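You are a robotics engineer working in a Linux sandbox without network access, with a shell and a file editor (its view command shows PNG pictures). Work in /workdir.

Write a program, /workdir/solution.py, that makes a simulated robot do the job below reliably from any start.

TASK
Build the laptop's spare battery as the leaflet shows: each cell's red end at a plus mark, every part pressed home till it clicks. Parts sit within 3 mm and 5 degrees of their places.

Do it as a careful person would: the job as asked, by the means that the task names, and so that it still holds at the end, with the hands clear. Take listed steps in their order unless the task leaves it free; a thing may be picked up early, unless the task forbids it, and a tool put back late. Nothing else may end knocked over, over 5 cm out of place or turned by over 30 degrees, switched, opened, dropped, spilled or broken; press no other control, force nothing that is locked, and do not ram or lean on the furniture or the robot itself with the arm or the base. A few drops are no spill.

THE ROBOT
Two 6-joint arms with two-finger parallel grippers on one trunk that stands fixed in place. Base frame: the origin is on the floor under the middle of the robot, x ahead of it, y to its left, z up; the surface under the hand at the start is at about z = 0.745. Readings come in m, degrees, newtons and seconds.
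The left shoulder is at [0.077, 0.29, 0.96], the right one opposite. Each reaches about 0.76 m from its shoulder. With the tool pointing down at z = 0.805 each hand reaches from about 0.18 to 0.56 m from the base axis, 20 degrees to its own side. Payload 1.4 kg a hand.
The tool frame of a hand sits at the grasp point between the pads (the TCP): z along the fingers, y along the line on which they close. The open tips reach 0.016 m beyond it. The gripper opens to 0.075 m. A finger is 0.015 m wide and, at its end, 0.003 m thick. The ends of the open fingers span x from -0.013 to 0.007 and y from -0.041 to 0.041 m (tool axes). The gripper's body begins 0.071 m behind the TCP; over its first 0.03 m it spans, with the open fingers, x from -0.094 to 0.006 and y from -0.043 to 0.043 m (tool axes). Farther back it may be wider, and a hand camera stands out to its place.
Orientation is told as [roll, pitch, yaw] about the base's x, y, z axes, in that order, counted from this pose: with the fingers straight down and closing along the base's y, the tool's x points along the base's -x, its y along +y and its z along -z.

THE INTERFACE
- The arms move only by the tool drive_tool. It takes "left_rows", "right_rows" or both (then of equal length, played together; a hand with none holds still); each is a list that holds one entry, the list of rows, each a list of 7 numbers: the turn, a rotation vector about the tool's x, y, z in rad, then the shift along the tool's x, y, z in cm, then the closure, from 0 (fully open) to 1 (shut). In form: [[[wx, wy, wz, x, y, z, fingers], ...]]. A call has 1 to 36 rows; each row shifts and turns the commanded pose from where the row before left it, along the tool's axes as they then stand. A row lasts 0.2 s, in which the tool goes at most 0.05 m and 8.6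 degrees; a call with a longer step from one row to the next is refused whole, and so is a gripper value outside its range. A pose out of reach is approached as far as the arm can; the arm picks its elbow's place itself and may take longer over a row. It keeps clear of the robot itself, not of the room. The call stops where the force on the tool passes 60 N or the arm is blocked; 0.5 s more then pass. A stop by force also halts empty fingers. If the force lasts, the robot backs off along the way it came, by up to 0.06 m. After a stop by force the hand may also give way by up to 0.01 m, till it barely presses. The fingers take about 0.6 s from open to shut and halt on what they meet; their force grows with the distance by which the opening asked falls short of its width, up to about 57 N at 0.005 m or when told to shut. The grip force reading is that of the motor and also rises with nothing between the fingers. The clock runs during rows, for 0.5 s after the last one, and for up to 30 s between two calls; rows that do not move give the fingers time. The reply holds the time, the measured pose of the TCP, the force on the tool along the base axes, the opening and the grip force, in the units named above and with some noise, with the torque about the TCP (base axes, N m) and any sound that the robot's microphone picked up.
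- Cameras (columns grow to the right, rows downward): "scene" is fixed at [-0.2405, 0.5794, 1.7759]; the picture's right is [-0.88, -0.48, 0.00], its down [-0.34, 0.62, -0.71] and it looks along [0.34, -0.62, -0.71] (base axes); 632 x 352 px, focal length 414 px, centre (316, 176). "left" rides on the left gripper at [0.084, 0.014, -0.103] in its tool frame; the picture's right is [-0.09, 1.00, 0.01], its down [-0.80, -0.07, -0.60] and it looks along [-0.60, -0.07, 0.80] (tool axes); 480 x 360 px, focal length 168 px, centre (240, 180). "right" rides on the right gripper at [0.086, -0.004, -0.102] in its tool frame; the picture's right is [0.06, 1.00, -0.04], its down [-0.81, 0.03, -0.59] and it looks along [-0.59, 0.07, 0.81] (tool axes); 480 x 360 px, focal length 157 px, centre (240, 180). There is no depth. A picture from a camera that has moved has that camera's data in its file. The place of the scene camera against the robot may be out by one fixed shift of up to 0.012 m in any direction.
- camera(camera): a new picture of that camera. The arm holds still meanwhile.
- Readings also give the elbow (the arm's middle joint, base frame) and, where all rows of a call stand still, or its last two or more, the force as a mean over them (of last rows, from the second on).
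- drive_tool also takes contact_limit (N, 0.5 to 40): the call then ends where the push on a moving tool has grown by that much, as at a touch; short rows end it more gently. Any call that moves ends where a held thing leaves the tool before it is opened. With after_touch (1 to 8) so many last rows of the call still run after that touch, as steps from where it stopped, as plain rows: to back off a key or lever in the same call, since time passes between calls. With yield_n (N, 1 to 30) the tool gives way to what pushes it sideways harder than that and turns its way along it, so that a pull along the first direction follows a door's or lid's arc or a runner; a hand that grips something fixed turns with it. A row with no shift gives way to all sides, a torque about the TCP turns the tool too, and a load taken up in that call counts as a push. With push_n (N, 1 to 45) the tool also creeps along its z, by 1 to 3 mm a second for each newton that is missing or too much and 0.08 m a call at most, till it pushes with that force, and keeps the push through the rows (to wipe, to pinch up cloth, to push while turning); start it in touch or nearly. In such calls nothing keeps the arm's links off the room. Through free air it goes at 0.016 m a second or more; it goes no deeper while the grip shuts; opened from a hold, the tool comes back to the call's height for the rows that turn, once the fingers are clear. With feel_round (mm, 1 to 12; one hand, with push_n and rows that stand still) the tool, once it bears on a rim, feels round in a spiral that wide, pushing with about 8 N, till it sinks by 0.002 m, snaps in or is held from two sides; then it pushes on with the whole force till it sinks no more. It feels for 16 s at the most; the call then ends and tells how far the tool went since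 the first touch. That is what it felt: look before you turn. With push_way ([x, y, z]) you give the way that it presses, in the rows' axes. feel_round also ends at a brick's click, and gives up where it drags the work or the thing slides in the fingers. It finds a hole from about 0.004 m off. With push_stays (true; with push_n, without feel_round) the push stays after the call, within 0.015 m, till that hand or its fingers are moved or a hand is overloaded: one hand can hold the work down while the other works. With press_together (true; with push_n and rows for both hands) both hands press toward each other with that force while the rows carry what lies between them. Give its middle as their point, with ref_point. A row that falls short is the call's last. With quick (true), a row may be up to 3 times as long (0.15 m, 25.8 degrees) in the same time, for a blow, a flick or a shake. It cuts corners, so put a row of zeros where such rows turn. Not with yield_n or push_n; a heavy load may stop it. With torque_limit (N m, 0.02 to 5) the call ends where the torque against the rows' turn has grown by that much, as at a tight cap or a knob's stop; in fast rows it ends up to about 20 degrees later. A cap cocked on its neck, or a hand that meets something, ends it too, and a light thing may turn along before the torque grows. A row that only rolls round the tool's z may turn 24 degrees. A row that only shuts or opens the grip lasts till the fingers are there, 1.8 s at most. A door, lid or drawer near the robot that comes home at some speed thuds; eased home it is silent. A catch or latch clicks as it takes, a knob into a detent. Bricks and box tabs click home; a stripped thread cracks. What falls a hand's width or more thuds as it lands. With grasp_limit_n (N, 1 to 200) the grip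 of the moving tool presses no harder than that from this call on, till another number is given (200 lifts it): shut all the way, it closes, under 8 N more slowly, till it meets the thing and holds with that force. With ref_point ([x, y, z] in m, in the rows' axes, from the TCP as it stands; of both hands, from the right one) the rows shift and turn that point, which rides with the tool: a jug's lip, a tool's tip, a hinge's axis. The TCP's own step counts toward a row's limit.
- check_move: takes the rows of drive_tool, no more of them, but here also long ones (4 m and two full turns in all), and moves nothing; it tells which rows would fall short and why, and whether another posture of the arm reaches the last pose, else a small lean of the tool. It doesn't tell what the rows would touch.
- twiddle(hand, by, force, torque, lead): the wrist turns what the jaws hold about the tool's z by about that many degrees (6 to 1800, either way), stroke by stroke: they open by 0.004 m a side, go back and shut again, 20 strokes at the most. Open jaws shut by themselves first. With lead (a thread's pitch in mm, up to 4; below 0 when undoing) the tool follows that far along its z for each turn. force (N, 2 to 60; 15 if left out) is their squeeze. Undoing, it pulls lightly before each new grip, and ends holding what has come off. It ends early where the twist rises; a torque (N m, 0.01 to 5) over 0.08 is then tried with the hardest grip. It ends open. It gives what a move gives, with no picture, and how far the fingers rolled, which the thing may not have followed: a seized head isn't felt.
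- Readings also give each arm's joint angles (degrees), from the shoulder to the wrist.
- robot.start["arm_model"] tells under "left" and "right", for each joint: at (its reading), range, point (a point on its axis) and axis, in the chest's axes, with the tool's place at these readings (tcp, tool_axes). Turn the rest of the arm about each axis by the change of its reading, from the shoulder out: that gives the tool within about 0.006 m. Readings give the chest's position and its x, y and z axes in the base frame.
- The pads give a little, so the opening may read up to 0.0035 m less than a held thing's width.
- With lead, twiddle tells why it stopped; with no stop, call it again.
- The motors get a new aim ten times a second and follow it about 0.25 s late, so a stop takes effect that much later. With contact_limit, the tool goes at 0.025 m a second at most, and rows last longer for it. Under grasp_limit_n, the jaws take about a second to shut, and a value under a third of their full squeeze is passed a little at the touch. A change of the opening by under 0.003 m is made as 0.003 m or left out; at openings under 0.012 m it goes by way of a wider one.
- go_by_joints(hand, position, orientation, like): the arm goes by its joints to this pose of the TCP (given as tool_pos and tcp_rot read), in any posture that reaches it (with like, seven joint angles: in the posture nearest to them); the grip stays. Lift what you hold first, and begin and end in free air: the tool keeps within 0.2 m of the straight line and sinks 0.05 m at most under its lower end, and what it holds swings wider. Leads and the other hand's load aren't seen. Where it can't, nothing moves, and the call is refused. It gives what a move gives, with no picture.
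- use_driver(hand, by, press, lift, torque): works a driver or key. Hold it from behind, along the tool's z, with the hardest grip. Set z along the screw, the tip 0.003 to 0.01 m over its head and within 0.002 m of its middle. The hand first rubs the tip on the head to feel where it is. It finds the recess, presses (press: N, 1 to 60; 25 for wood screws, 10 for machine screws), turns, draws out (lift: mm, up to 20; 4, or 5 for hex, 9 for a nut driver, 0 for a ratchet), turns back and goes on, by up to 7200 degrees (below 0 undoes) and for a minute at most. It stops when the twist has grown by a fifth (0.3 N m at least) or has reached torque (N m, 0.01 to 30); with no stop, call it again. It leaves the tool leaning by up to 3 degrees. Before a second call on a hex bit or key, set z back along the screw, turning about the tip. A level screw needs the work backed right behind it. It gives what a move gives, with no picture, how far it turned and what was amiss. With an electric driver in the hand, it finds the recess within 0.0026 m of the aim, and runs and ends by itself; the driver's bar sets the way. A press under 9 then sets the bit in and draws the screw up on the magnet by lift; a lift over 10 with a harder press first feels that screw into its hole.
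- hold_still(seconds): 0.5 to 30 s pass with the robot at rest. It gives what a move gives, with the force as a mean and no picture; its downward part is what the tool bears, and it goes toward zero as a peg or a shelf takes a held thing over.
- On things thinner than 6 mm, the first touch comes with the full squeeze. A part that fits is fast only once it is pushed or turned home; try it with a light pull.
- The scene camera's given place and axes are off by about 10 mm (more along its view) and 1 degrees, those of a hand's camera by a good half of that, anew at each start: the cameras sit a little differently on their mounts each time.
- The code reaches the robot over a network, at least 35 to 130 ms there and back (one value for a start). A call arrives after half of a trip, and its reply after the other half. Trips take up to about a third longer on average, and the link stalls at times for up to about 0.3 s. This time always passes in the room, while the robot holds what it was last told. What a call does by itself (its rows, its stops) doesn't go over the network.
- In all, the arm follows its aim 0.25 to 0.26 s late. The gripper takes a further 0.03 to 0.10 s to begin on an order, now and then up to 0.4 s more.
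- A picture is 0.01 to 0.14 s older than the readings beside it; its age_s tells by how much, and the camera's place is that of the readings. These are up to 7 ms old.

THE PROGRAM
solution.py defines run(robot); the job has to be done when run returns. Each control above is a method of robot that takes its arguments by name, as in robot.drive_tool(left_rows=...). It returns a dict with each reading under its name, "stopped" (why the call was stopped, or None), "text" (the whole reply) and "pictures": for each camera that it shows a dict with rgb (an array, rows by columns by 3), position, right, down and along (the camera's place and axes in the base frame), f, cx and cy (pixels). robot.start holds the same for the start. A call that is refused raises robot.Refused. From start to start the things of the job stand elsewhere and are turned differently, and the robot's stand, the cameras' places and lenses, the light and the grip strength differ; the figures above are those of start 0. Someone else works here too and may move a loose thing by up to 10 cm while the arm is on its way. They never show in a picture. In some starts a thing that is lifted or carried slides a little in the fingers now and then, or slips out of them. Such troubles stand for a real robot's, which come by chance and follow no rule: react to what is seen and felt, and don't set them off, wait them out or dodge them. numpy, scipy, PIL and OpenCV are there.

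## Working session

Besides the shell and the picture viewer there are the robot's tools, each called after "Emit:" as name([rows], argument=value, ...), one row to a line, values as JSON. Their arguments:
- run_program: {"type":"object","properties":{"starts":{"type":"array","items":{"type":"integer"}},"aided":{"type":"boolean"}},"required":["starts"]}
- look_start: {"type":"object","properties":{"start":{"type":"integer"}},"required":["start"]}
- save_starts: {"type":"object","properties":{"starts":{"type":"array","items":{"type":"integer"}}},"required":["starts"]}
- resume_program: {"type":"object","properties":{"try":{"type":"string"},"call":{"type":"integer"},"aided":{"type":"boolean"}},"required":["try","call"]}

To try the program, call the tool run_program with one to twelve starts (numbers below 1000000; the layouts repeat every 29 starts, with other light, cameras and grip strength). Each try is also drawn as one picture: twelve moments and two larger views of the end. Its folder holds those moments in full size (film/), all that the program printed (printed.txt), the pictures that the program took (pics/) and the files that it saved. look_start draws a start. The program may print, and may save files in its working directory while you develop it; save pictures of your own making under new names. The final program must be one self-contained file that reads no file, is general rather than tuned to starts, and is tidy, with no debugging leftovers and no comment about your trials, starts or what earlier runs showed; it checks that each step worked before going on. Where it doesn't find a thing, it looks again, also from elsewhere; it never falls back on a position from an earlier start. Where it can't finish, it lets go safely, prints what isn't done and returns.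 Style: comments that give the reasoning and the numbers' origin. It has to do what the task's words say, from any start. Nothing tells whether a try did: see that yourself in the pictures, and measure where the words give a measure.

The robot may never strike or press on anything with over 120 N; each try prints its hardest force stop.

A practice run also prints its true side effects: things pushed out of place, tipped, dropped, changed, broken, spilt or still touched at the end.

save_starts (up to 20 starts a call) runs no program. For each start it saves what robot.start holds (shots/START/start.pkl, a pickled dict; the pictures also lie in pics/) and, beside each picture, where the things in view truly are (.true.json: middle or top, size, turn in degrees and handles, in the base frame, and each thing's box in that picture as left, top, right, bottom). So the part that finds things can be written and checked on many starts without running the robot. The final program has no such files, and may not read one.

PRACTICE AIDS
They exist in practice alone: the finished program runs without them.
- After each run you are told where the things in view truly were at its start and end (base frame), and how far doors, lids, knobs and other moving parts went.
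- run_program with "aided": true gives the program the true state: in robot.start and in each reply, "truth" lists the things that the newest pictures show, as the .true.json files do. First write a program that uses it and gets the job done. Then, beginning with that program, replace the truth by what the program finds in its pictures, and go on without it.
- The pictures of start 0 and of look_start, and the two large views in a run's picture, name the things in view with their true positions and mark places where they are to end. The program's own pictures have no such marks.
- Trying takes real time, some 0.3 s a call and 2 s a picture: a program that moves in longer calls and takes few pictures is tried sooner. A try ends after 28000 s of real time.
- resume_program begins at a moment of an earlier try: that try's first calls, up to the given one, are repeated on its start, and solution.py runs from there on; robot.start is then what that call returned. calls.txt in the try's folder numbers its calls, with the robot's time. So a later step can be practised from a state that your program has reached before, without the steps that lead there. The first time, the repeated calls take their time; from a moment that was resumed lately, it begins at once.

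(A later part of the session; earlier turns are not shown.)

View /workdir/v/b.png

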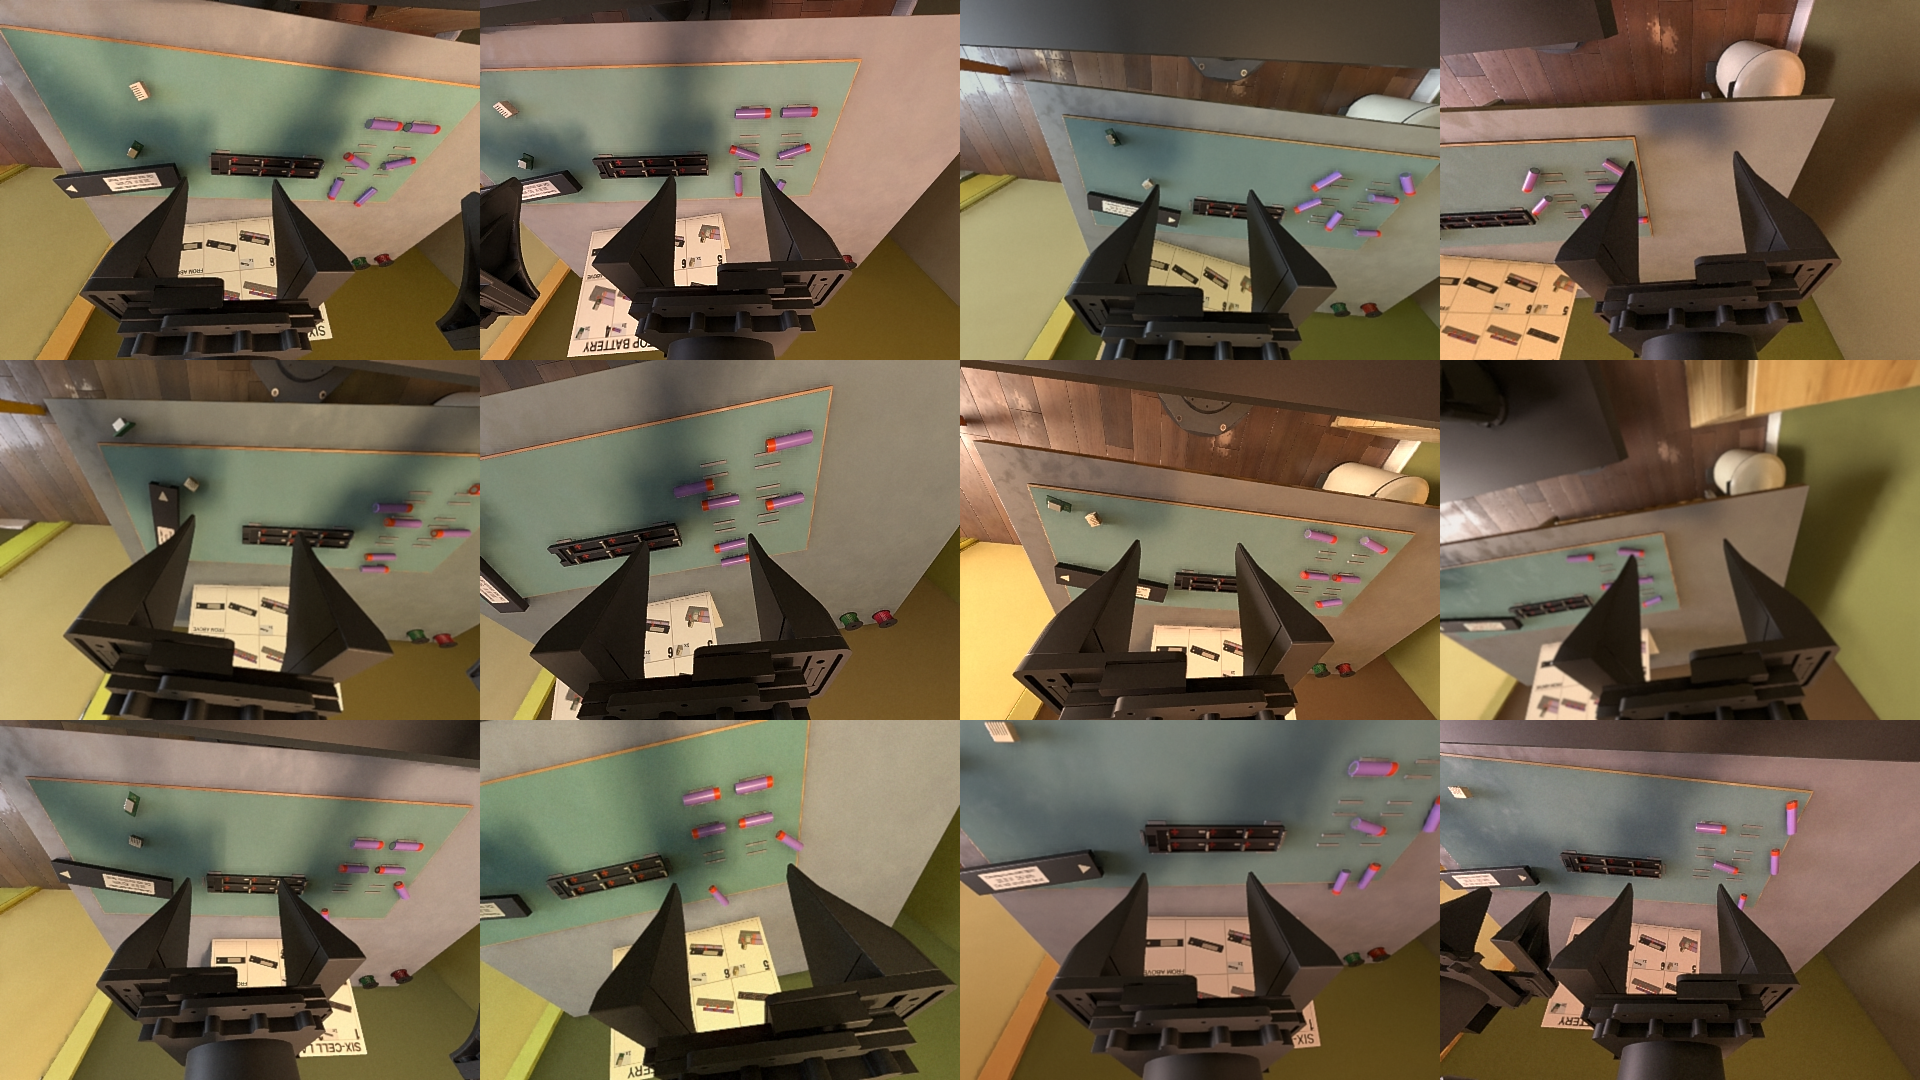

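```bash
mkdir -p /workdir/dev; cd /workdir; cat > dev/base.py <<'EOF'
import numpy as np, pickle, cv2
from scipy.spatial.transform import Rotation as Rot
R0=np.diag([-1.,1.,-1.])
def rpy(r,p,y): return Rot.from_euler('xyz',[r,p,y],degrees=True).as_matrix()@R0
def torpy(R): return Rot.from_matrix(R@R0.T).as_euler('xyz',degrees=True)
LOG=[]
class Arm:
    def __init__(s,robot,side):
        s.robot=robot; s.side=side; s.read(robot.start); s.cp=s.p.copy(); s.cR=s.R.copy(); s.g=0.
    def read(s,r):
        s.r=r; s.p=np.array(r[s.side+'_tool_pos']); s.R=rpy(*r[s.side+'_tcp_rot']); s.F=np.array(r[s.side+'_contact_force']); s.w=r[s.side+'_grip_width']
    def rows(s,p,R,g=None,step=0.04,ang=8.,still=0,n=None):
        if g is not None: s.g=g
        p=np.array(p,float)
        w=Rot.from_matrix(s.cR.T@R).as_rotvec(); d=p-s.cp
        n=n or max(1,int(np.ceil(np.linalg.norm(d)/step)),int(np.ceil(np.degrees(np.linalg.norm(w))/ang)))
        out=[];Rc=s.cR
        for i in range(n):
            out.append([*map(float,w/n),*map(float,Rc.T@d/n*100),float(s.g)]); Rc=Rc@Rot.from_rotvec(w/n).as_matrix()
        out+=[[0,0,0,0,0,0,float(s.g)]]*still
        s.cp=p;s.cR=R
        return out
    def go(s,p,R=None,g=None,step=0.04,still=0,n=None,tag='',**kw):
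        rows=s.rows(p,s.cR if R is None else R,g,step,still=still,n=n)
        r=s.robot.drive_tool(**{s.side+'_rows':[rows]},**kw); s.read(r)
        LOG.append(('go',s.side,tag,s.cp.copy(),s.cR.copy(),r))
        print(s.side,tag,'t',r['time'],'cmd',s.cp.round(4),torpy(s.cR).round(1),'err',((s.p-s.cp)*1000).round(1),(Rot.from_matrix(s.R@s.cR.T).as_rotvec(degrees=True)).round(1),'F',s.F,'w',s.w,r['stopped'],list(r.get('pictures',{})))
        return r
    def pic(s,tag='',cam=None):
        r=s.robot.camera(camera=cam or s.side); LOG.append(('pic',cam or s.side,tag,s.cp.copy(),s.cR.copy(),r)); return r
def dump(): pickle.dump(LOG,open('log.pkl','wb'))
EOF
cat > dev/e1.py <<'EOF'
def run(robot):
    try: main(robot)
    finally: dump()
def main(robot):
    LOG.append(('start','','',None,None,robot.start))
    L=Arm(robot,'left');R=Arm(robot,'right')
    print(robot.start['truth'])
    tr=robot.start['truth']
    T={t['name']:t for t in (tr['things'] if isinstance(tr,dict) and 'things' in tr else tr)}
    L.go([0.3,0.3,1.0],rpy(0,0,0))
    lf=np.array(T['battery leaflet']['centre'])
    r=R.go([0.5,lf[1],1.05],rpy(0,-50,0)); print(r['text']); print(r.keys())
    r=R.pic('leaf'); print(r['text']); print(r.keys())
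    for z,x in((1.04,0.66),(0.95,0.61)):
        for dy in (-0.15,-0.05,0.05,0.15):
            R.go([x,lf[1]+dy,z],rpy(0,-60,0)); R.pic('leaf')
    R.go([0.45,lf[1],1.0],rpy(0,0,0))
    c=np.array(T['battery shell']['centre'])
    for dy in (-0.1,0,0.1):
        R.go(c+[0.06,dy,0.045],rpy(0,0,0)); R.pic('shell')
    for n in ['battery lid','guard board','battery connector']:
        c=np.array(T[n]['centre'])
        R.go(c+[0.05,0,0.05],rpy(0,0,0)); R.pic(n)
EOF
cat dev/base.py dev/e1.py > solution.py
```

```text
(no output)
```

Emit:
run_program(starts=[0], aided=true)

```text
start 0: the program ran to its end; ended at 27 s after 32 calls; force stops 0; side effects: none; picture: runs/002_start0/film.png
truly, at the start (base frame, m): battery cell middle [0.326, 0.294, 0.765], turned 86.0 degrees; battery cell middle [0.411, 0.298, 0.765], turned 105.0 degrees; battery cell middle [0.522, 0.273, 0.765], turned -19.0 degrees; battery cell middle [0.319, 0.205, 0.765], turned 86.0 degrees; battery cell middle [0.403, 0.188, 0.765], turned -115.0 degrees; battery cell middle [0.489, 0.172, 0.765], turned 0.0 degrees; guard board middle [0.375, -0.304, 0.764], turned 49.0 degrees; battery connector middle [0.265, -0.253, 0.763], turned 106.0 degrees; battery lid middle [0.447, -0.357, 0.765], turned -84.0 degrees; battery shell middle [0.414, -0.024, 0.769], turned -94.0 degrees; teal battery work board middle [0.375, -0.024, 0.753], turned -94.0 degrees; battery leaflet middle [0.715, -0.085, 0.878], turned -85.0 degrees
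truly, at the end (base frame, m): battery cell middle [0.326, 0.294, 0.765], turned 86.0 degrees; battery cell middle [0.411, 0.298, 0.765], turned 105.0 degrees; battery cell middle [0.522, 0.273, 0.765], turned -19.0 degrees; battery cell middle [0.319, 0.205, 0.765], turned 86.0 degrees; battery cell middle [0.403, 0.188, 0.765], turned -115.0 degrees; battery cell middle [0.489, 0.172, 0.765], turned 0.0 degrees; guard board middle [0.375, -0.304, 0.764], turned 49.0 degrees; battery connector middle [0.265, -0.253, 0.763], turned 106.0 degrees; battery lid middle [0.447, -0.357, 0.765], turned -84.0 degrees; battery shell middle [0.414, -0.024, 0.769], turned -94.0 degrees; teal battery work board middle [0.375, -0.024, 0.753], turned -94.0 degrees
]]
dict_keys(['stopped', 'text', 'time', 'left_tool_pos', 'left_tcp_rot', 'left_contact_force', 'left_moment', 'left_grip_width', 'left_grasp_force', 'left_joint angles', 'left_elbow', 'right_tool_pos', 'right_tcp_rot', 'right_contact_force', 'right_moment', 'right_grip_width', 'right_grasp_force', 'right_joint angles', 'right_elbow', "right joints allow a turn about the tool's z of", 'chest position', 'chest axes', 'truth', 'pictures'])
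taken
dict_keys(['stopped', 'text', 'taken', 'truth', 'pictures'])
right  t 5.4 cmd [ 0.66  -0.235  1.04 ] [  0. -60.   0.] err [-2.5  0.3 -0.4] [-0.   0.2 -0.4] F [ 2.2 -0.2  1.1] w 0.0751 None []
right  t 6.6 cmd [ 0.66  -0.135  1.04 ] [  0. -60.   0.] err [0.7 0.  1.6] [-0.  -0.   0.1] F [-5.7 -2.3 -2.5] w 0.0751 None []
right  t 7.9 cmd [ 0.66  -0.035  1.04 ] [  0. -60.   0.] err [ -0.7 -17.    5.9] [ 0.2 -0.6  0.2] F [-0.5  0.1  0. ] w 0.0751 None []
right  t 8.8 cmd [0.66  0.065 1.04 ] [  0. -60.   0.] err [  -0.7 -114.8   -1.3] [0.  0.  0.2] F [-1.1 -0.5 -0.1] w 0.0751 None []
right  t 11.2 cmd [ 0.61  -0.235  0.95 ] [  0. -60.   0.] err [  -1.3 -115.9   -3.3] [ 0.2  0.2 -0.3] F [0.4 0.5 0.9] w 0.0751 None []
right  t 12.5 cmd [ 0.61  -0.135  0.95 ] [  0. -60.   0.] err [  -4.2 -116.    -3.9] [-0.1  0.3  0.2] F [-2.7 -1.4 -0.8] w 0.0751 None []
right  t 13.7 cmd [ 0.61  -0.035  0.95 ] [  0. -60.   0.] err [  -4.8 -116.    -0.4] [ 0.  -0.1  0.2] F [ 1.  -0.9 -0.7] w 0.0751 None []
right  t 15.0 cmd [0.61  0.065 0.95 ] [  0. -60.   0.] err [-4.10e+00 -1.17e+02  1.00e-01] [ 0.  -0.1  0.1] F [-2.5 -1.7 -0.4] w 0.0751 None []
right  t 17.2 cmd [ 0.45  -0.085  1.   ] [0. 0. 0.] err [ 15.7 -99.4  -7.4] [-0.1 -7.2 -0.1] F [-2.7  0.1 -1.1] w 0.0751 None []
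right  t 18.8 cmd [ 0.474 -0.124  0.814] [0. 0. 0.] err [ 40.4 -95.8  -0.1] [-0.1 -7.4 -0. ] F [-3.  -0.1  0.9] w 0.0751 None []
right  t 20.1 cmd [ 0.474 -0.024  0.814] [0. 0. 0.] err [ 37.8 -98.6  -1.4] [ 0.4 -7.2  0.3] F [-0.1  0.1  0. ] w 0.0751 None []
right  t 21.5 cmd [0.474 0.076 0.814] [0. 0. 0.] err [  37.  -126.    -1.2] [ 0.3 -7.3  0.4] F [-3.5 -1.   1.9] w 0.0751 None []
right  t 24.4 cmd [ 0.497 -0.357  0.815] [0. 0. 0.] err [  36.2 -128.4    4.9] [-0.3 -7.7 -0.1] F [-0.2 -0.5  1.2] w 0.0751 None []
right  t 25.6 cmd [ 0.425 -0.304  0.814] [0. 0. 0.] err [  32.4 -126.9  -14. ] [ 0.3 -6.6  0.1] F [ 4.1 -1.  -0.2] w 0.0751 None []
right  t 27.1 cmd [ 0.315 -0.253  0.813] [0. 0. 0.] err [  37.1 -128.5  -24. ] [ 0.4 -7.1  0.1] F [ 1.7 -0.3  0.2] w 0.0751 None []
```

```bash
cd /workdir; ls runs/002_start0 runs/002_start0/pics; cat runs/002_start0/calls.txt | cut -c1-200 | head -8; cut -c1-600 runs/002_start0/printed.txt | head -30; python3 -c "
import pickle
L=pickle.load(open('runs/002_start0/log.pkl','rb'))
print(L[10][5]['text']);print(L[12][5]['text'])
print({k:v for k,v in L[3][5]['pictures']['right'].items() if k!='rgb'}, L[3][5]['taken'])
"
```

```text
runs/002_start0:
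calls.txt
film
film.png
log.pkl
pics
printed.txt
solution.py

runs/002_start0/pics:
000_left.json
000_left.png
000_right.json
000_right.png
000_scene.json
000_scene.png
003_right.json
003_right.png
006_right.json
006_right.png
008_right.json
008_right.png
010_right.json
010_right.png
012_right.json
012_right.png
015_right.json
015_right.png
017_right.json
017_right.png
019_right.json
019_right.png
021_right.json
021_right.png
025_right.json
025_right.png
027_right.json
027_right.png
029_right.json
029_right.png
032_right.json
032_right.png
034_right.json
034_right.png
036_right.json
036_right.png
1 1.6 s drive_tool
2 3.5 s drive_tool
3 3.6 s camera
4 5.4 s drive_tool
5 5.5 s camera
6 6.6 s drive_tool
7 6.7 s camera
8 7.9 s drive_tool
[{'name': 'battery cell', 'centre': [0.326, 0.294, 0.765], 'size': [0.067, 0.019, 0.019], 'yaw': 86.0, 'tilt': 0, 'foot_top_z': [0.756, 0.775]}, {'name': 'battery cell', 'centre': [0.411, 0.298, 0.765], 'size': [0.067, 0.019, 0.019], 'yaw': 105.0, 'tilt': 0, 'foot_top_z': [0.756, 0.775]}, {'name': 'battery cell', 'centre': [0.522, 0.273, 0.765], 'size': [0.067, 0.019, 0.019], 'yaw': -19.0, 'tilt': 0, 'foot_top_z': [0.756, 0.775]}, {'name': 'battery cell', 'centre': [0.319, 0.205, 0.765], 'size': [0.067, 0.019, 0.019], 'yaw': 86.0, 'tilt': 0, 'foot_top_z': [0.756, 0.775]}, {'name': 'battery cel
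left  t 1.6 cmd [0.3 0.3 1. ] [0. 0. 0.] err [-0.8  0.2 -0.9] [ 0.1  0.4 -0. ] F [0.7 0.2 0.5] w 0.0751 None []
right  t 3.5 cmd [ 0.5   -0.085  1.05 ] [  0. -50.   0.] err [0.3 0.8 3.6] [ 0.4 -0.2 -0.1] F [0.9 1.4 1.5] w 0.0751 None []
time: 3.5
left_tool_pos: [0.2992, 0.3003, 0.9991]
left_tcp_rot: [0.1, 0.4, 0.0]
left_contact_force: [0.4, 0.5, 0.3]
left_moment: [0.01, 0.02, 0.01]
left_grip_width: 0.0751
left_grasp_force: 0.1
left_joint angles: [0.0, 2.8, 0.0, 97.4, 80.2, 90.1, 0.0]
left_elbow: [0.0931, 0.3, 1.224]
right_tool_pos: [0.5003, -0.0842, 1.0536]
right_tcp_rot: [0.6, -50.2, -0.6]
right_contact_force: [0.9, 1.4, 1.5]
right_moment: [0.03, 0.02, 0.0]
right_grip_width: 0.0751
right_grasp_force: 0.2
right_joint angles: [32.3, 17.6, 0.0, 78.3, 38.5, 114.1, 22.4]
right_elbow: [0.1451, -0.247, 1.2119]
right joints allow a turn about the tool's z of: [90.0, -140.0]
chest position: [-0.0, 0.0002, 0.9599]
chest axes: [[1.0, 0.0, 0.0], [0.0, 1.0, 0.0], [0.0, 0.0, 1.0]]
dict_keys(['stopped', 'text', 'time', 'left_tool_pos', 'left_tcp_rot', 'left_contact_force', 'left_moment', 'left_grip_width', 'left_grasp_force', 'left_joint angles', 'left_elbow', 'right_tool_pos', 'right_tcp_rot', 'right_contact_force', 'right_moment', 'right_grip_width', 'right_grasp_force', 'right_joint angles', 'right_elbow', "right joints allow a turn about the tool's z of", 'chest position', 'chest axes', 'truth', 'pictures'])
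taken
dict_keys(['stopped', 'text', 'taken', 'truth', 'pictures'])
right  t 5.4 cmd [ 0.66  -0.235  1.04 ] [  0. -60.   0.] err [-2.5  0.3 -0.4] [-0.   0.2 -0.4] F [ 2.2 -0.2  1.1] w 0.0751 None []
right  t 6.6 cmd [ 0.66  -0.135  1.04 ] [  0. -60.   0.] err [0.7 0.  1.6] [-0.  -0.   0.1] F [-5.7 -2.3 -2.5] w 0.0751 None []
right  t 7.9 cmd [ 0.66  -0.035  1.04 ] [  0. -60.   0.] err [ -0.7 -17.    5.9] [ 0.2 -0.6  0.2] F [-0.5  0.1  0. ] w 0.0751 None []
right  t 8.8 cmd [0.66  0.065 1.04 ] [  0. -60.   0.] err [  -0.7 -114.8   -1.3] [0.  0.  0.2] F [-1.1 -0.5 -0.1] w 0.0751 None []
time: 8.8
left_tool_pos: [0.2992, 0.3003, 0.9991]
left_tcp_rot: [0.1, 0.4, 0.0]
left_contact_force: [1.5, 0.3, 0.6]
left_moment: [0.01, 0.01, 0.02]
left_grip_width: 0.0751
left_grasp_force: 0.0
left_joint angles: [0.0, 2.8, 0.0, 97.4, 80.2, 90.1, 0.0]
left_elbow: [0.0931, 0.3, 1.224]
right_tool_pos: [0.6593, -0.0498, 1.0387]
right_tcp_rot: [0.1, -60.0, 0.1]
right_contact_force: [-1.1, -0.5, -0.1]
right_moment: [0.01, -0.06, 0.07]
right_grip_width: 0.0751
right_grasp_force: 0.1
right_joint angles: [27.6, 61.1, 0.0, 16.1, 45.9, 113.4, 14.6]
right_elbow: [0.2831, -0.1841, 1.0881]
right hand out of reach, approached as far as the arm can: row 1 (row 1: the arm is stretched; short by 0.031 m and 0.0 degrees)
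right joints allow a turn about the tool's z of: [10.0, 0.0]
chest position: [-0.0, 0.0002, 0.9599]
chest axes: [[1.0, 0.0, 0.0], [0.0, 1.0, 0.0], [0.0, 0.0, 1.0]]
time: 11.2
left_tool_pos: [0.2992, 0.3002, 0.9991]
left_tcp_rot: [0.1, 0.4, 0.0]
left_contact_force: [0.2, 0.3, 0.2]
left_moment: [-0.01, 0.01, 0.02]
left_grip_width: 0.0751
left_grasp_force: 0.0
left_joint angles: [0.0, 2.8, 0.0, 97.4, 80.2, 90.1, 0.0]
left_elbow: [0.0931, 0.3, 1.224]
right_tool_pos: [0.6087, -0.3509, 0.9467]
right_tcp_rot: [0.3, -59.8, -0.6]
right_contact_force: [0.4, 0.5, 0.9]
right_moment: [0.02, 0.05, 0.01]
right_grip_width: 0.0751
right_grasp_force: 0.1
right_joint angles: [-6.7, 25.1, 0.0, 100.3, -5.1, 84.4, -3.1]
right_elbow: [0.191, -0.3152, 1.199]
right joints allow a turn about the tool's z of: [120.0, -110.0]
chest position: [-0.0, 0.0002, 0.9599]
chest axes: [[1.0, 0.0, 0.0], [0.0, 1.0, 0.0], [0.0, 0.0, 1.0]]
{'position': array([ 0.3674, -0.0883,  1.054 ]), 'right': array([-0.0665,  0.9976, -0.0201]), 'down': array([0.0615, 0.0241, 0.9978]), 'along': array([ 0.9959,  0.0651, -0.0629]), 'f': 157.3, 'cx': 240.0, 'cy': 180.0, 'age_s': 0.032} 
```

View /workdir/runs/002_start0/film.png

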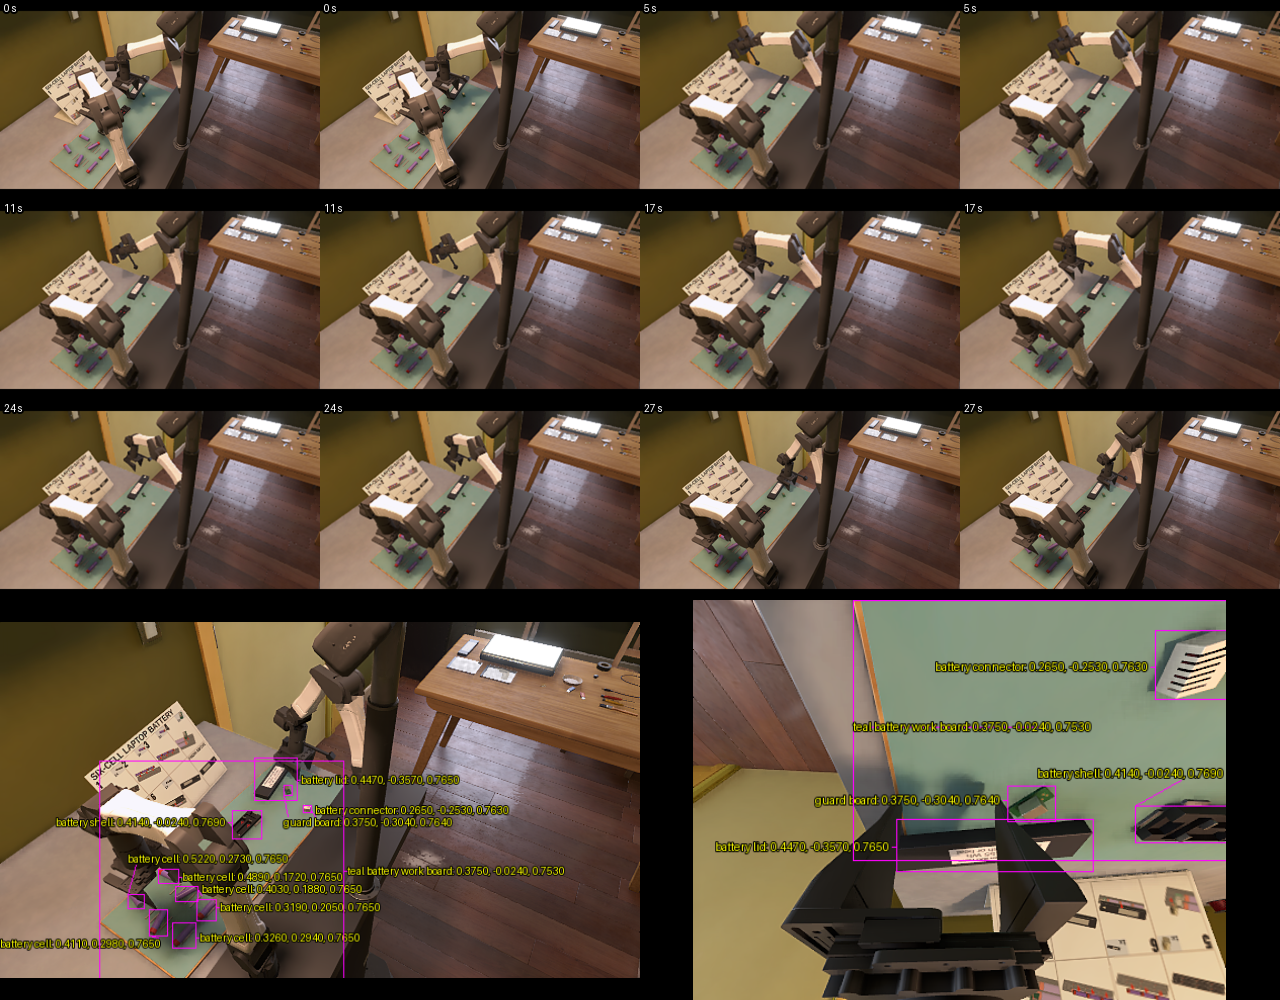

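```bash
cd /workdir; cat > dev/mont.py <<'EOF'
import sys
from PIL import Image
def mont(files,out,cols=3,scale=1,rot=True,crop=None):
    ims=[Image.open(f).convert('RGB') if isinstance(f,str) else Image.fromarray(f) for f in files]
    if crop: ims=[i.crop(crop) for i in ims]
    if rot: ims=[i.rotate(180) for i in ims]
    ims=[i.resize((int(i.width*scale),int(i.height*scale)),Image.LANCZOS) for i in ims]
    w=max(i.width for i in ims);h=max(i.height for i in ims)
    W=Image.new('RGB',(w*cols,h*((len(ims)+cols-1)//cols)))
    for k,i in enumerate(ims): W.paste(i,((k%cols)*w,(k//cols)*h))
    W.save(out)
EOF
python3 -c "
from dev.mont import *
mont([f'runs/002_start0/pics/{n:03d}_right.png' for n in (3,6,8,10,19,21)],'v/a.png',3,1.3)"
```

```text
(no output)
```

View /workdir/v/a.png

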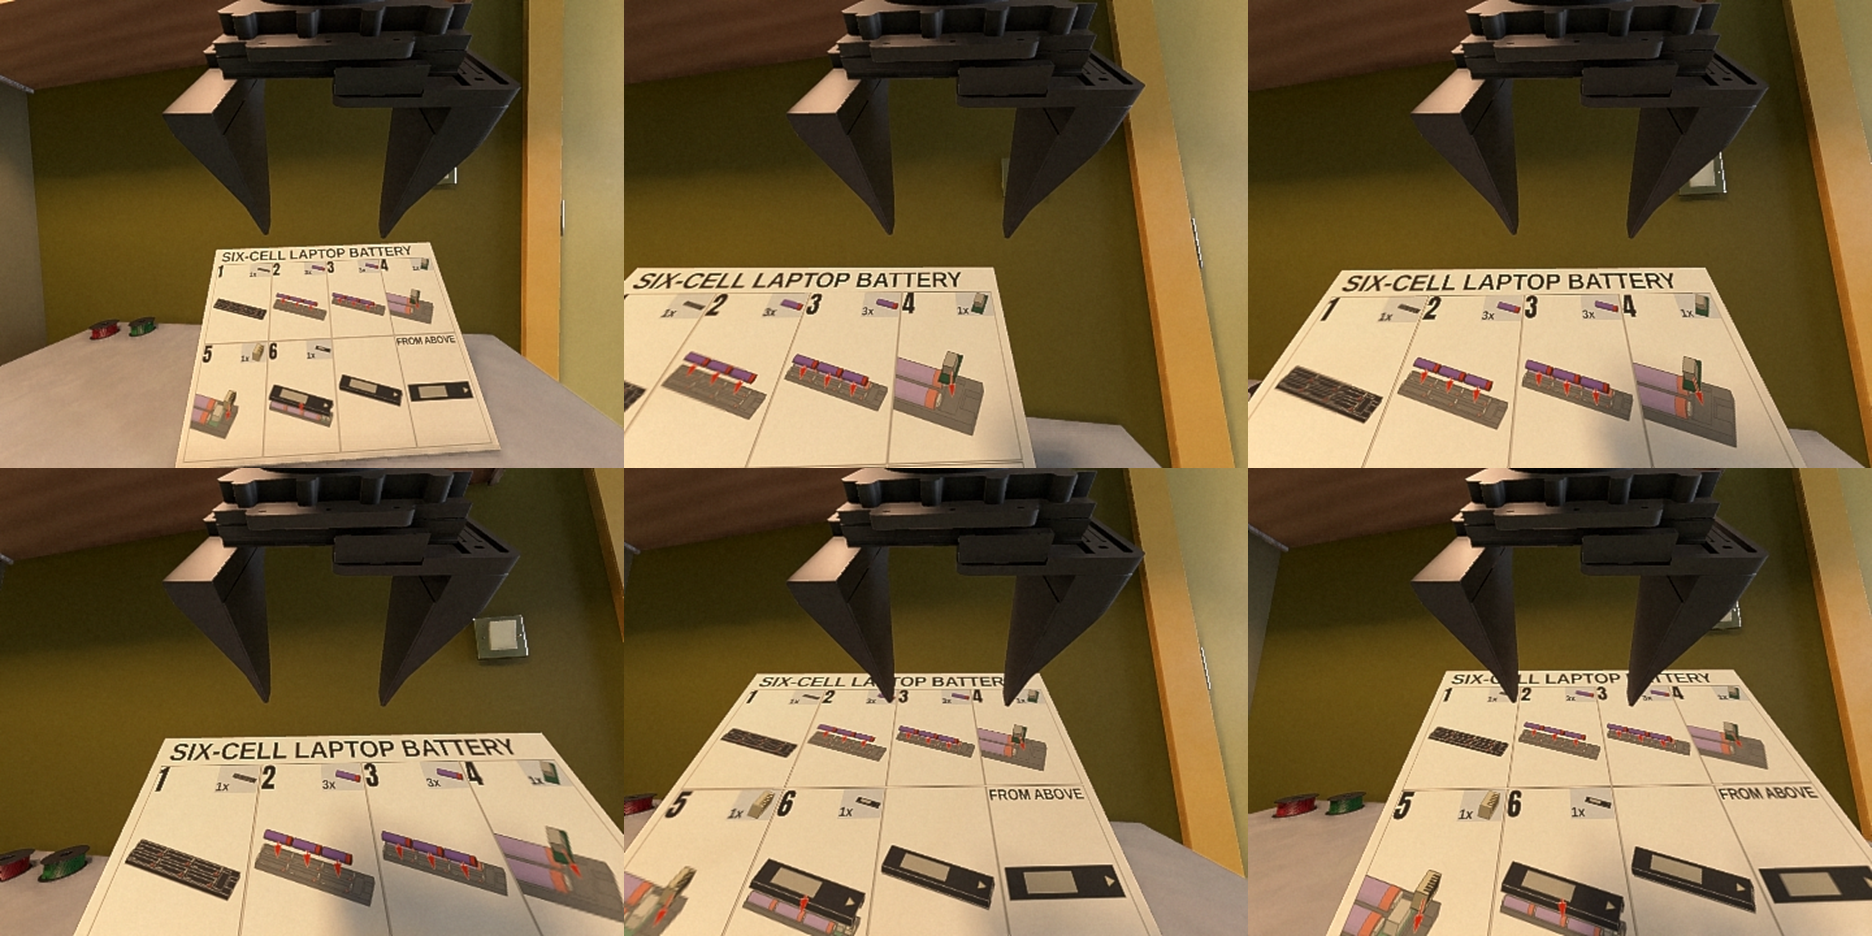

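```bash
cd /workdir; cat > dev/e2.py <<'EOF'
def run(robot):
    try: main(robot)
    finally: dump()
def main(robot):
    LOG.append(('start','','',None,None,robot.start))
    L=Arm(robot,'left');R=Arm(robot,'right')
    T={t['name']:t for t in robot.start['truth']}
    def go(A,*a,**k):
        r=A.go(*a,**k)
        ex=[l for l in r['text'].split('\n') if 'reach' in l or 'short' in l]
        if ex: print('   ',ex); A.cp=A.p.copy();A.cR=A.R.copy()
    go(L,[0.3,0.35,1.0],rpy(0,0,0))
    lf=np.array(T['battery leaflet']['centre'])
    for z,x,dys in((0.975,0.675,(-0.15,-0.05,0.04)),(0.85,0.632,(-0.1,0.05,0.1))):
        for dy in dys:
            go(R,[x-dy*0.087,lf[1]+dy,z],rpy(0,-75,15)); R.pic('leaf')
        go(R,[0.58,lf[1],z],rpy(0,-75,15))
    go(R,[0.45,lf[1],0.9],rpy(0,0,0))
    c=np.array(T['battery shell']['centre'])
    for dy in (-0.1,0,0.1):
        go(R,c+[0.06,dy,0.04],rpy(0,0,0)); R.pic('shell')
    go(R,c+[0.07,-0.1,0.04],rpy(0,-25,0)); R.pic('shell')
    go(R,c+[0.0,-0.1,0.04],rpy(0,20,0)); R.pic('shell')
    go(R,c+[0.0,-0.07,0.04],rpy(0,0,90)); R.pic('shell')
    go(R,c+[0.0,-0.02,0.04],rpy(0,-20,90)); R.pic('shell')
    go(R,c+[0.0,-0.14,0.04],rpy(0,0,-70)); R.pic('shell')
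    for n in ['battery lid','guard board','battery connector']:
        c=np.array(T[n]['centre'])
        for yaw in (-90,0,90):
            Q=rpy(0,0,yaw)
            go(R,c+[0,0,0.045]-Q[:,0]*0.03,Q); R.pic(n)
    go(R,[0.4,-0.15,0.85],rpy(0,0,0))
    for i in range(3): go(R,R.cp,tag='zero')
    for ax in range(3):
        for sg in (1,1,1,1,1,1,-1,-1,-1,-1,-1,-1):
            go(R,R.cp+np.eye(3)[ax]*0.001*sg,tag='step')
EOF
cat dev/base.py dev/e2.py > solution.py
```

```text
(no output)
```

Emit:
run_program(starts=[0], aided=true)

```text
start 0: the program ran to its end; ended at 96 s after 90 calls; force stops 0; side effects: none; picture: runs/003_start0/film.png
truly, at the start (base frame, m): battery cell middle [0.326, 0.294, 0.765], turned 86.0 degrees; battery cell middle [0.411, 0.298, 0.765], turned 105.0 degrees; battery cell middle [0.522, 0.273, 0.765], turned -19.0 degrees; battery cell middle [0.319, 0.205, 0.765], turned 86.0 degrees; battery cell middle [0.403, 0.188, 0.765], turned -115.0 degrees; battery cell middle [0.489, 0.172, 0.765], turned 0.0 degrees; guard board middle [0.375, -0.304, 0.764], turned 49.0 degrees; battery connector middle [0.265, -0.253, 0.763], turned 106.0 degrees; battery lid middle [0.447, -0.357, 0.765], turned -84.0 degrees; battery shell middle [0.414, -0.024, 0.769], turned -94.0 degrees; teal battery work board middle [0.375, -0.024, 0.753], turned -94.0 degrees; battery leaflet middle [0.715, -0.085, 0.878], turned -85.0 degrees
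truly, at the end (base frame, m): battery cell middle [0.326, 0.294, 0.765], turned 86.0 degrees; battery cell middle [0.411, 0.298, 0.765], turned 105.0 degrees; battery cell middle [0.522, 0.273, 0.765], turned -19.0 degrees; battery cell middle [0.319, 0.205, 0.765], turned 86.0 degrees; battery cell middle [0.403, 0.188, 0.765], turned -115.0 degrees; battery cell middle [0.489, 0.172, 0.765], turned 0.0 degrees; guard board middle [0.375, -0.304, 0.764], turned 49.0 degrees; battery connector middle [0.265, -0.253, 0.763], turned 106.0 degrees; battery lid middle [0.447, -0.357, 0.765], turned -84.0 degrees; battery shell middle [0.414, -0.024, 0.769], turned -94.0 degrees; teal battery work board middle [0.375, -0.024, 0.753], turned -94.0 degrees; battery leaflet middle [0.715, -0.085, 0.878], turned -85.0 degrees
0.   0.6 -0.1] F [-1.7 -0.5 -2.2] w 0.0751 None []
right step t 82.4 cmd [ 0.4   -0.144  0.85 ] [0. 0. 0.] err [-1.8  1.7  0.2] [ 0.1  0.3 -0.1] F [ 0.1 -0.6 -0.6] w 0.0751 None []
right step t 83.2 cmd [ 0.4   -0.145  0.85 ] [0. 0. 0.] err [-1.1  1.6  0.1] [ 0.1  0.2 -0.2] F [ 0.1  0.4 -0.7] w 0.0751 None []
right step t 84.0 cmd [ 0.4   -0.146  0.85 ] [0. 0. 0.] err [-1.   2.3  0. ] [ 0.1  0.2 -0.2] F [-0.8 -0.3  0.1] w 0.0751 None []
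right step t 84.8 cmd [ 0.4   -0.147  0.85 ] [0. 0. 0.] err [-1.   3.1  0.1] [ 0.1  0.2 -0.3] F [ 0.1 -0.4 -0.3] w 0.0751 None []
right step t 85.6 cmd [ 0.4   -0.148  0.85 ] [0. 0. 0.] err [-1.4  3.7 -0.2] [ 0.1  0.3 -0.3] F [ 1.2  0.3 -0.6] w 0.0751 None []
right step t 86.3 cmd [ 0.4   -0.149  0.85 ] [0. 0. 0.] err [-1.2  4.3 -0.3] [ 0.1  0.3 -0.3] F [1.2 1.2 0.6] w 0.0751 None []
right step t 87.1 cmd [ 0.4  -0.15  0.85] [0. 0. 0.] err [-2.3  4.  -1.3] [ 0.   0.5 -0.3] F [ 1.1  0.  -0.3] w 0.0751 None []
right step t 87.9 cmd [ 0.4   -0.15   0.851] [0. 0. 0.] err [-2.5  3.2 -1.7] [ 0.   0.5 -0.3] F [-0.5 -0.1 -1.1] w 0.0751 None []
right step t 88.7 cmd [ 0.4   -0.15   0.852] [0. 0. 0.] err [-2.6  3.5 -2.7] [ 0.   0.5 -0.3] F [0.9 0.9 0. ] w 0.0751 None []
right step t 89.4 cmd [ 0.4   -0.15   0.853] [0. 0. 0.] err [-3.2  2.6 -2.8] [-0.1  0.7 -0.3] F [-0.5  0.6  0. ] w 0.0751 None []
right step t 90.2 cmd [ 0.4   -0.15   0.854] [0. 0. 0.] err [-3.5  2.7 -3.1] [-0.1  0.7 -0.3] F [ 0.1 -0.2 -0.1] w 0.0751 None []
right step t 91.0 cmd [ 0.4   -0.15   0.855] [0. 0. 0.] err [-3.4  2.7 -3.6] [ 0.   0.6 -0.3] F [ 0.3 -0.1 -0.6] w 0.0751 None []
right step t 91.8 cmd [ 0.4   -0.15   0.856] [0. 0. 0.] err [-3.9  2.6 -3.8] [-0.1  0.8 -0.3] F [-0.7  0.1 -0.3] w 0.0751 None []
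right step t 92.5 cmd [ 0.4   -0.15   0.855] [0. 0. 0.] err [-3.4  2.1 -2.8] [-0.1  0.7 -0.3] F [-0.7 -0.7 -1. ] w 0.0751 None []
right step t 93.3 cmd [ 0.4   -0.15   0.854] [0. 0. 0.] err [-3.3  2.6 -1.8] [ 0.   0.6 -0.3] F [0.3 0.2 0.1] w 0.0751 None []
right step t 94.1 cmd [ 0.4   -0.15   0.853] [0. 0. 0.] err [-2.8  2.8 -0.8] [ 0.   0.5 -0.3] F [ 0.3  0.6 -1.4] w 0.0751 None []
right step t 94.9 cmd [ 0.4   -0.15   0.852] [0. 0. 0.] err [-2.5  2.5 -0.5] [ 0.   0.4 -0.3] F [-0.8  0.6  0.1] w 0.0751 None []
right step t 95.7 cmd [ 0.4   -0.15   0.851] [0. 0. 0.] err [-2.4  2.9  0.2] [ 0.1  0.4 -0.3] F [0.  0.6 0. ] w 0.0751 None []
right step t 96.5 cmd [ 0.4  -0.15  0.85] [0. 0. 0.] err [-2.5  2.8  0.9] [ 0.1  0.3 -0.3] F [0.7 0.7 0.6] w 0.0751 None []
```

```bash
cd /workdir; sed 's/w 0.0751 None \[\]//; s/right//' runs/003_start0/printed.txt | cut -c1-170 | head -52; python3 -c "
from dev.mont import *
import pickle
L=pickle.load(open('runs/003_start0/log.pkl','rb'))
P=[(l[2],l[5]['pictures']['right']['rgb']) for l in L if l[0]=='pic']
mont([p for t,p in P if t=='leaf'],'v/a.png',2,2,crop=(0,0,480,230))
mont([p for t,p in P if t=='shell'],'v/b.png',2,2,crop=(0,0,480,200))
mont([p for t,p in P if t not in('shell','leaf')],'v/c.png',3,2,crop=(80,20,400,200))
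"
```

```text
left  t 1.8 cmd [0.3  0.35 1.  ] [0. 0. 0.] err [-1.9  1.2 -0.6] [ 0.2  0.3 -0. ] F [-2.3 -0.2 -1.7] 
  t 4.3 cmd [ 0.6881 -0.235   0.975 ] [ -0. -75.  15.] err [-3.5  0.4 -0.3] [ 0.2  0.5 -0.2] F [-3.  -0.6  0.2] 
  t 5.6 cmd [ 0.6794 -0.135   0.975 ] [ -0. -75.  15.] err [-2.2 -0.5  3.1] [ 0.  -0.2  0.1] F [-4.4 -0.3 -0.8] 
  t 6.9 cmd [ 0.6715 -0.045   0.975 ] [ -0. -75.  15.] err [ 0.4 -1.3  2.8] [ 0.1 -0.1  0.1] F [-3.2 -0.7 -0.3] 
  t 8.1 cmd [ 0.58  -0.085  0.975] [ -0. -75.  15.] err [ 2.5  0.5 -0.1] [-0.1 -0.   0.1] F [ 3.3  0.7 -0.4] 
  t 9.7 cmd [ 0.6407 -0.185   0.85  ] [ -0. -75.  15.] err [-1.6 -0.3  0.8] [ 0.1  0.3 -0.2] F [-2.9 -0.6  1.3] 
  t 11.2 cmd [ 0.6276 -0.035   0.85  ] [ -0. -75.  15.] err [-1.5 -1.   2.4] [-0.1 -0.1  0.2] F [-3.2 -2.2  1.4] 
  t 12.2 cmd [0.6233 0.015  0.85  ] [ -0. -75.  15.] err [-0.7 -2.   3.9] [ 0.  -0.3  0.2] F [-1.9 -1.7  1.2] 
  t 13.4 cmd [ 0.58  -0.085  0.85 ] [ -0. -75.  15.] err [-0.7  0.2 -1.8] [ 0.   0.2 -0.1] F [1.7 1.2 0. ] 
  t 16.0 cmd [ 0.45  -0.085  0.9  ] [0. 0. 0.] err [-1.2  0.3  2. ] [-0.1 -0.   0.4] F [-5.7 -3.1 -2. ] 
  t 17.2 cmd [ 0.474 -0.124  0.809] [0. 0. 0.] err [0.8 0.3 2.4] [-0.1 -0.5 -0.2] F [-2.7 -0.6  0.2] 
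  t 18.4 cmd [ 0.474 -0.024  0.809] [0. 0. 0.] err [ -1.6 -11.   -0.7] [-0.2 -0.   0.4] F [-1.3 -1.3  0.5] 
    [' hand out of reach, approached as far as the arm can: row 3 (row 3: joint 4 at its end (1 is at the shoulder); short by 0.012 m and 0.0 degrees)']
  t 19.3 cmd [0.474 0.076 0.809] [0. 0. 0.] err [  -0.3 -110.3    1.6] [ 0.  -0.3  0.2] F [-1.6  0.1  0.3] 
    [' hand out of reach, approached as far as the arm can: row 1 (row 1: joint 4 at its end (1 is at the shoulder); short by 0.034 m and 0.0 degrees)']
  t 20.8 cmd [ 0.484 -0.124  0.809] [  0. -25.   0.] err [ 0.3  3.2 -1.7] [ 0.2  0.1 -0.3] F [4.  2.5 0.4] 
  t 22.6 cmd [ 0.414 -0.124  0.809] [ 0. 20.  0.] err [-4.8  1.2  0.3] [-0.2  0.2 -0.2] F [-3.9 -0.8  0.2] 
  t 25.7 cmd [ 0.414 -0.094  0.809] [ 0.  0. 90.] err [-1.   0.2 -3.4] [-0.3  0.5 -0.8] F [ 2.9  2.3 -0.7] 
  t 27.0 cmd [ 0.414 -0.044  0.809] [  0. -20.  90.] err [-4.1  0.7 -3.8] [-0.6  0.5  0.1] F [-2.2 -1.8 -0.9] 
  t 31.8 cmd [ 0.414 -0.164  0.809] [  0.   0. -70.] err [-2.5  1.1 -4.2] [0.1 0.1 0.3] F [-1.  0. -1.] 
  t 33.7 cmd [ 0.447 -0.387  0.81 ] [  0.   0. -90.] err [-3.8  2.6 -1.7] [-0.2 -0.2 -0.2] F [-3.8  1.2 -1.6] 
  t 36.9 cmd [ 0.477 -0.357  0.81 ] [0. 0. 0.] err [-1.6  0.1 -0.2] [-0.  -0.1 -0.6] F [ 3.7 -0.8 -0.1] 
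  t 40.0 cmd [ 0.447 -0.327  0.81 ] [ 0.  0. 90.] err [-3.4  0.6 -3.6] [ 0.2  0.4 -0.5] F [ 1.9  0.1 -1. ] 
  t 45.2 cmd [ 0.375 -0.334  0.809] [  0.   0. -90.] err [-2.3  2.6 -2.4] [0.3 0.2 0. ] F [ 0.5  0.  -1. ] 
  t 48.3 cmd [ 0.405 -0.304  0.809] [0. 0. 0.] err [-2.6  1.5 -0.5] [ 0.1 -0.1 -0.6] F [-1.9  0.3  0. ] 
  t 51.3 cmd [ 0.375 -0.274  0.809] [ 0.  0. 90.] err [-2.2  0.9 -1.6] [ 0.   0.5 -0.7] F [-1.8 -1.7 -0.7] 
  t 56.6 cmd [ 0.265 -0.283  0.808] [  0.   0. -90.] err [-1.2  3.4  1.5] [0.1 0.2 0. ] F [ 0.1 -0.4 -0.4] 
  t 59.6 cmd [ 0.295 -0.253  0.808] [0. 0. 0.] err [-2.3  2.   1. ] [ 0.1 -0.1 -0.4] F [ 0.  -1.1  0.7] 
  t 62.7 cmd [ 0.265 -0.223  0.808] [ 0.  0. 90.] err [-1.3  2.5  1.7] [ 0.2  0.2 -0.7] F [ 0.6 -0.2 -0.2] 
  t 66.0 cmd [ 0.4  -0.15  0.85] [0. 0. 0.] err [-2.1  3.   1.1] [0.2 0.  0.2] F [-3.2 -1.6 -0.7] 
 zero t 66.8 cmd [ 0.4  -0.15  0.85] [0. 0. 0.] err [-2.   3.1  1.2] [0.2 0.  0.2] F [-1.2 -0.9 -0.5] 
 zero t 67.5 cmd [ 0.4  -0.15  0.85] [0. 0. 0.] err [-2.   3.1  1.2] [0.2 0.  0.2] F [-0.6 -0.3  0.2] 
 zero t 68.3 cmd [ 0.4  -0.15  0.85] [0. 0. 0.] err [-2.   3.1  1.2] [0.2 0.  0.2] F [-1.1  0.3 -0.5] 
 step t 69.1 cmd [ 0.401 -0.15   0.85 ] [0. 0. 0.] err [-2.2  3.3  1.1] [0.2 0.  0.2] F [-0.9 -0.1 -0.1] 
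 step t 69.9 cmd [ 0.402 -0.15   0.85 ] [0. 0. 0.] err [-2.   3.   1.3] [0.2 0.  0.1] F [-0.8 -0.3 -0.3] 
 step t 70.6 cmd [ 0.403 -0.15   0.85 ] [0. 0. 0.] err [-2.1  3.4  2.1] [0.2 0.  0.1] F [-1.3  0.2 -0.5] 
 step t 71.4 cmd [ 0.404 -0.15   0.85 ] [0. 0. 0.] err [-1.7  3.1  1.9] [0.2 0.  0. ] F [-1.1 -0.3  0. ] 
 step t 72.2 cmd [ 0.405 -0.15   0.85 ] [0. 0. 0.] err [-1.9  3.7  1.6] [0.2 0.  0. ] F [-0.6 -0.6  0.2] 
 step t 73.0 cmd [ 0.406 -0.15   0.85 ] [0. 0. 0.] err [-2.7  2.7  1.5] [ 0.2 -0.  -0.1] F [-0.2 -0.3  0.4] 
 step t 73.8 cmd [ 0.405 -0.15   0.85 ] [0. 0. 0.] err [-1.7  2.7  1.5] [ 0.2 -0.  -0.1] F [-0.6  0.3  0.5] 
 step t 74.5 cmd [ 0.404 -0.15   0.85 ] [0. 0. 0.] err [-0.9  3.1  1.6] [ 0.2 -0.  -0.1] F [0.3 0.4 1.1] 
 step t 75.3 cmd [ 0.403 -0.15   0.85 ] [0. 0. 0.] err [-1.   2.8  0.7] [ 0.1  0.2 -0.1] F [ 1.  -0.4  0.2] 
 step t 76.1 cmd [ 0.402 -0.15   0.85 ] [0. 0. 0.] err [-2.1  2.3 -0.5] [0.  0.5 0. ] F [ 2.3  0.8 -0.1] 
 step t 76.8 cmd [ 0.401 -0.15   0.85 ] [0. 0. 0.] err [-1.2  2.2 -0.9] [0.  0.5 0. ] F [0.7 1.5 0.5] 
 step t 77.6 cmd [ 0.4  -0.15  0.85] [0. 0. 0.] err [-1.7  2.3 -1.1] [0.  0.6 0. ] F [-0.4  0.8 -0.3] 
 step t 78.4 cmd [ 0.4   -0.149  0.85 ] [0. 0. 0.] err [-2.1  2.1 -1.4] [ 0.   0.6 -0.1] F [1.6 0.  0.8] 
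 step t 79.2 cmd [ 0.4   -0.148  0.85 ] [0. 0. 0.] err [-2.1  0.9 -1.4] [ 0.   0.6 -0.1] F [ 1.  -0.2  0.3] 
 step t 80.0 cmd [ 0.4   -0.147  0.85 ] [0. 0. 0.] err [-2.6  1.4 -1.1] [ 0.   0.6 -0.1] F [-2.3 -1.3 -0.7] 
 step t 80.7 cmd [ 0.4   -0.146  0.85 ] [0. 0. 0.] err [-2.4  0.4 -0.9] [ 0.   0.6 -0.1] F [ 0.5 -1.1 -0.1] 
 step t 81.7 cmd [ 0.4   -0.145  0.85 ] [0. 0. 0.] err [-2.9  1.  -1. ] [ 0.   0.6 -0.1] F [-1.7 -0.5 -2.2] 
 step t 82.4 cmd [ 0.4   -0.144  0.85 ] [0. 0. 0.] err [-1.8  1.7  0.2] [ 0.1  0.3 -0.1] F [ 0.1 -0.6 -0.6] 
 step t 83.2 cmd [ 0.4   -0.145  0.85 ] [0. 0. 0.] err [-1.1  1.6  0.1] [ 0.1  0.2 -0.2] F [ 0.1  0.4 -0.7] 
```

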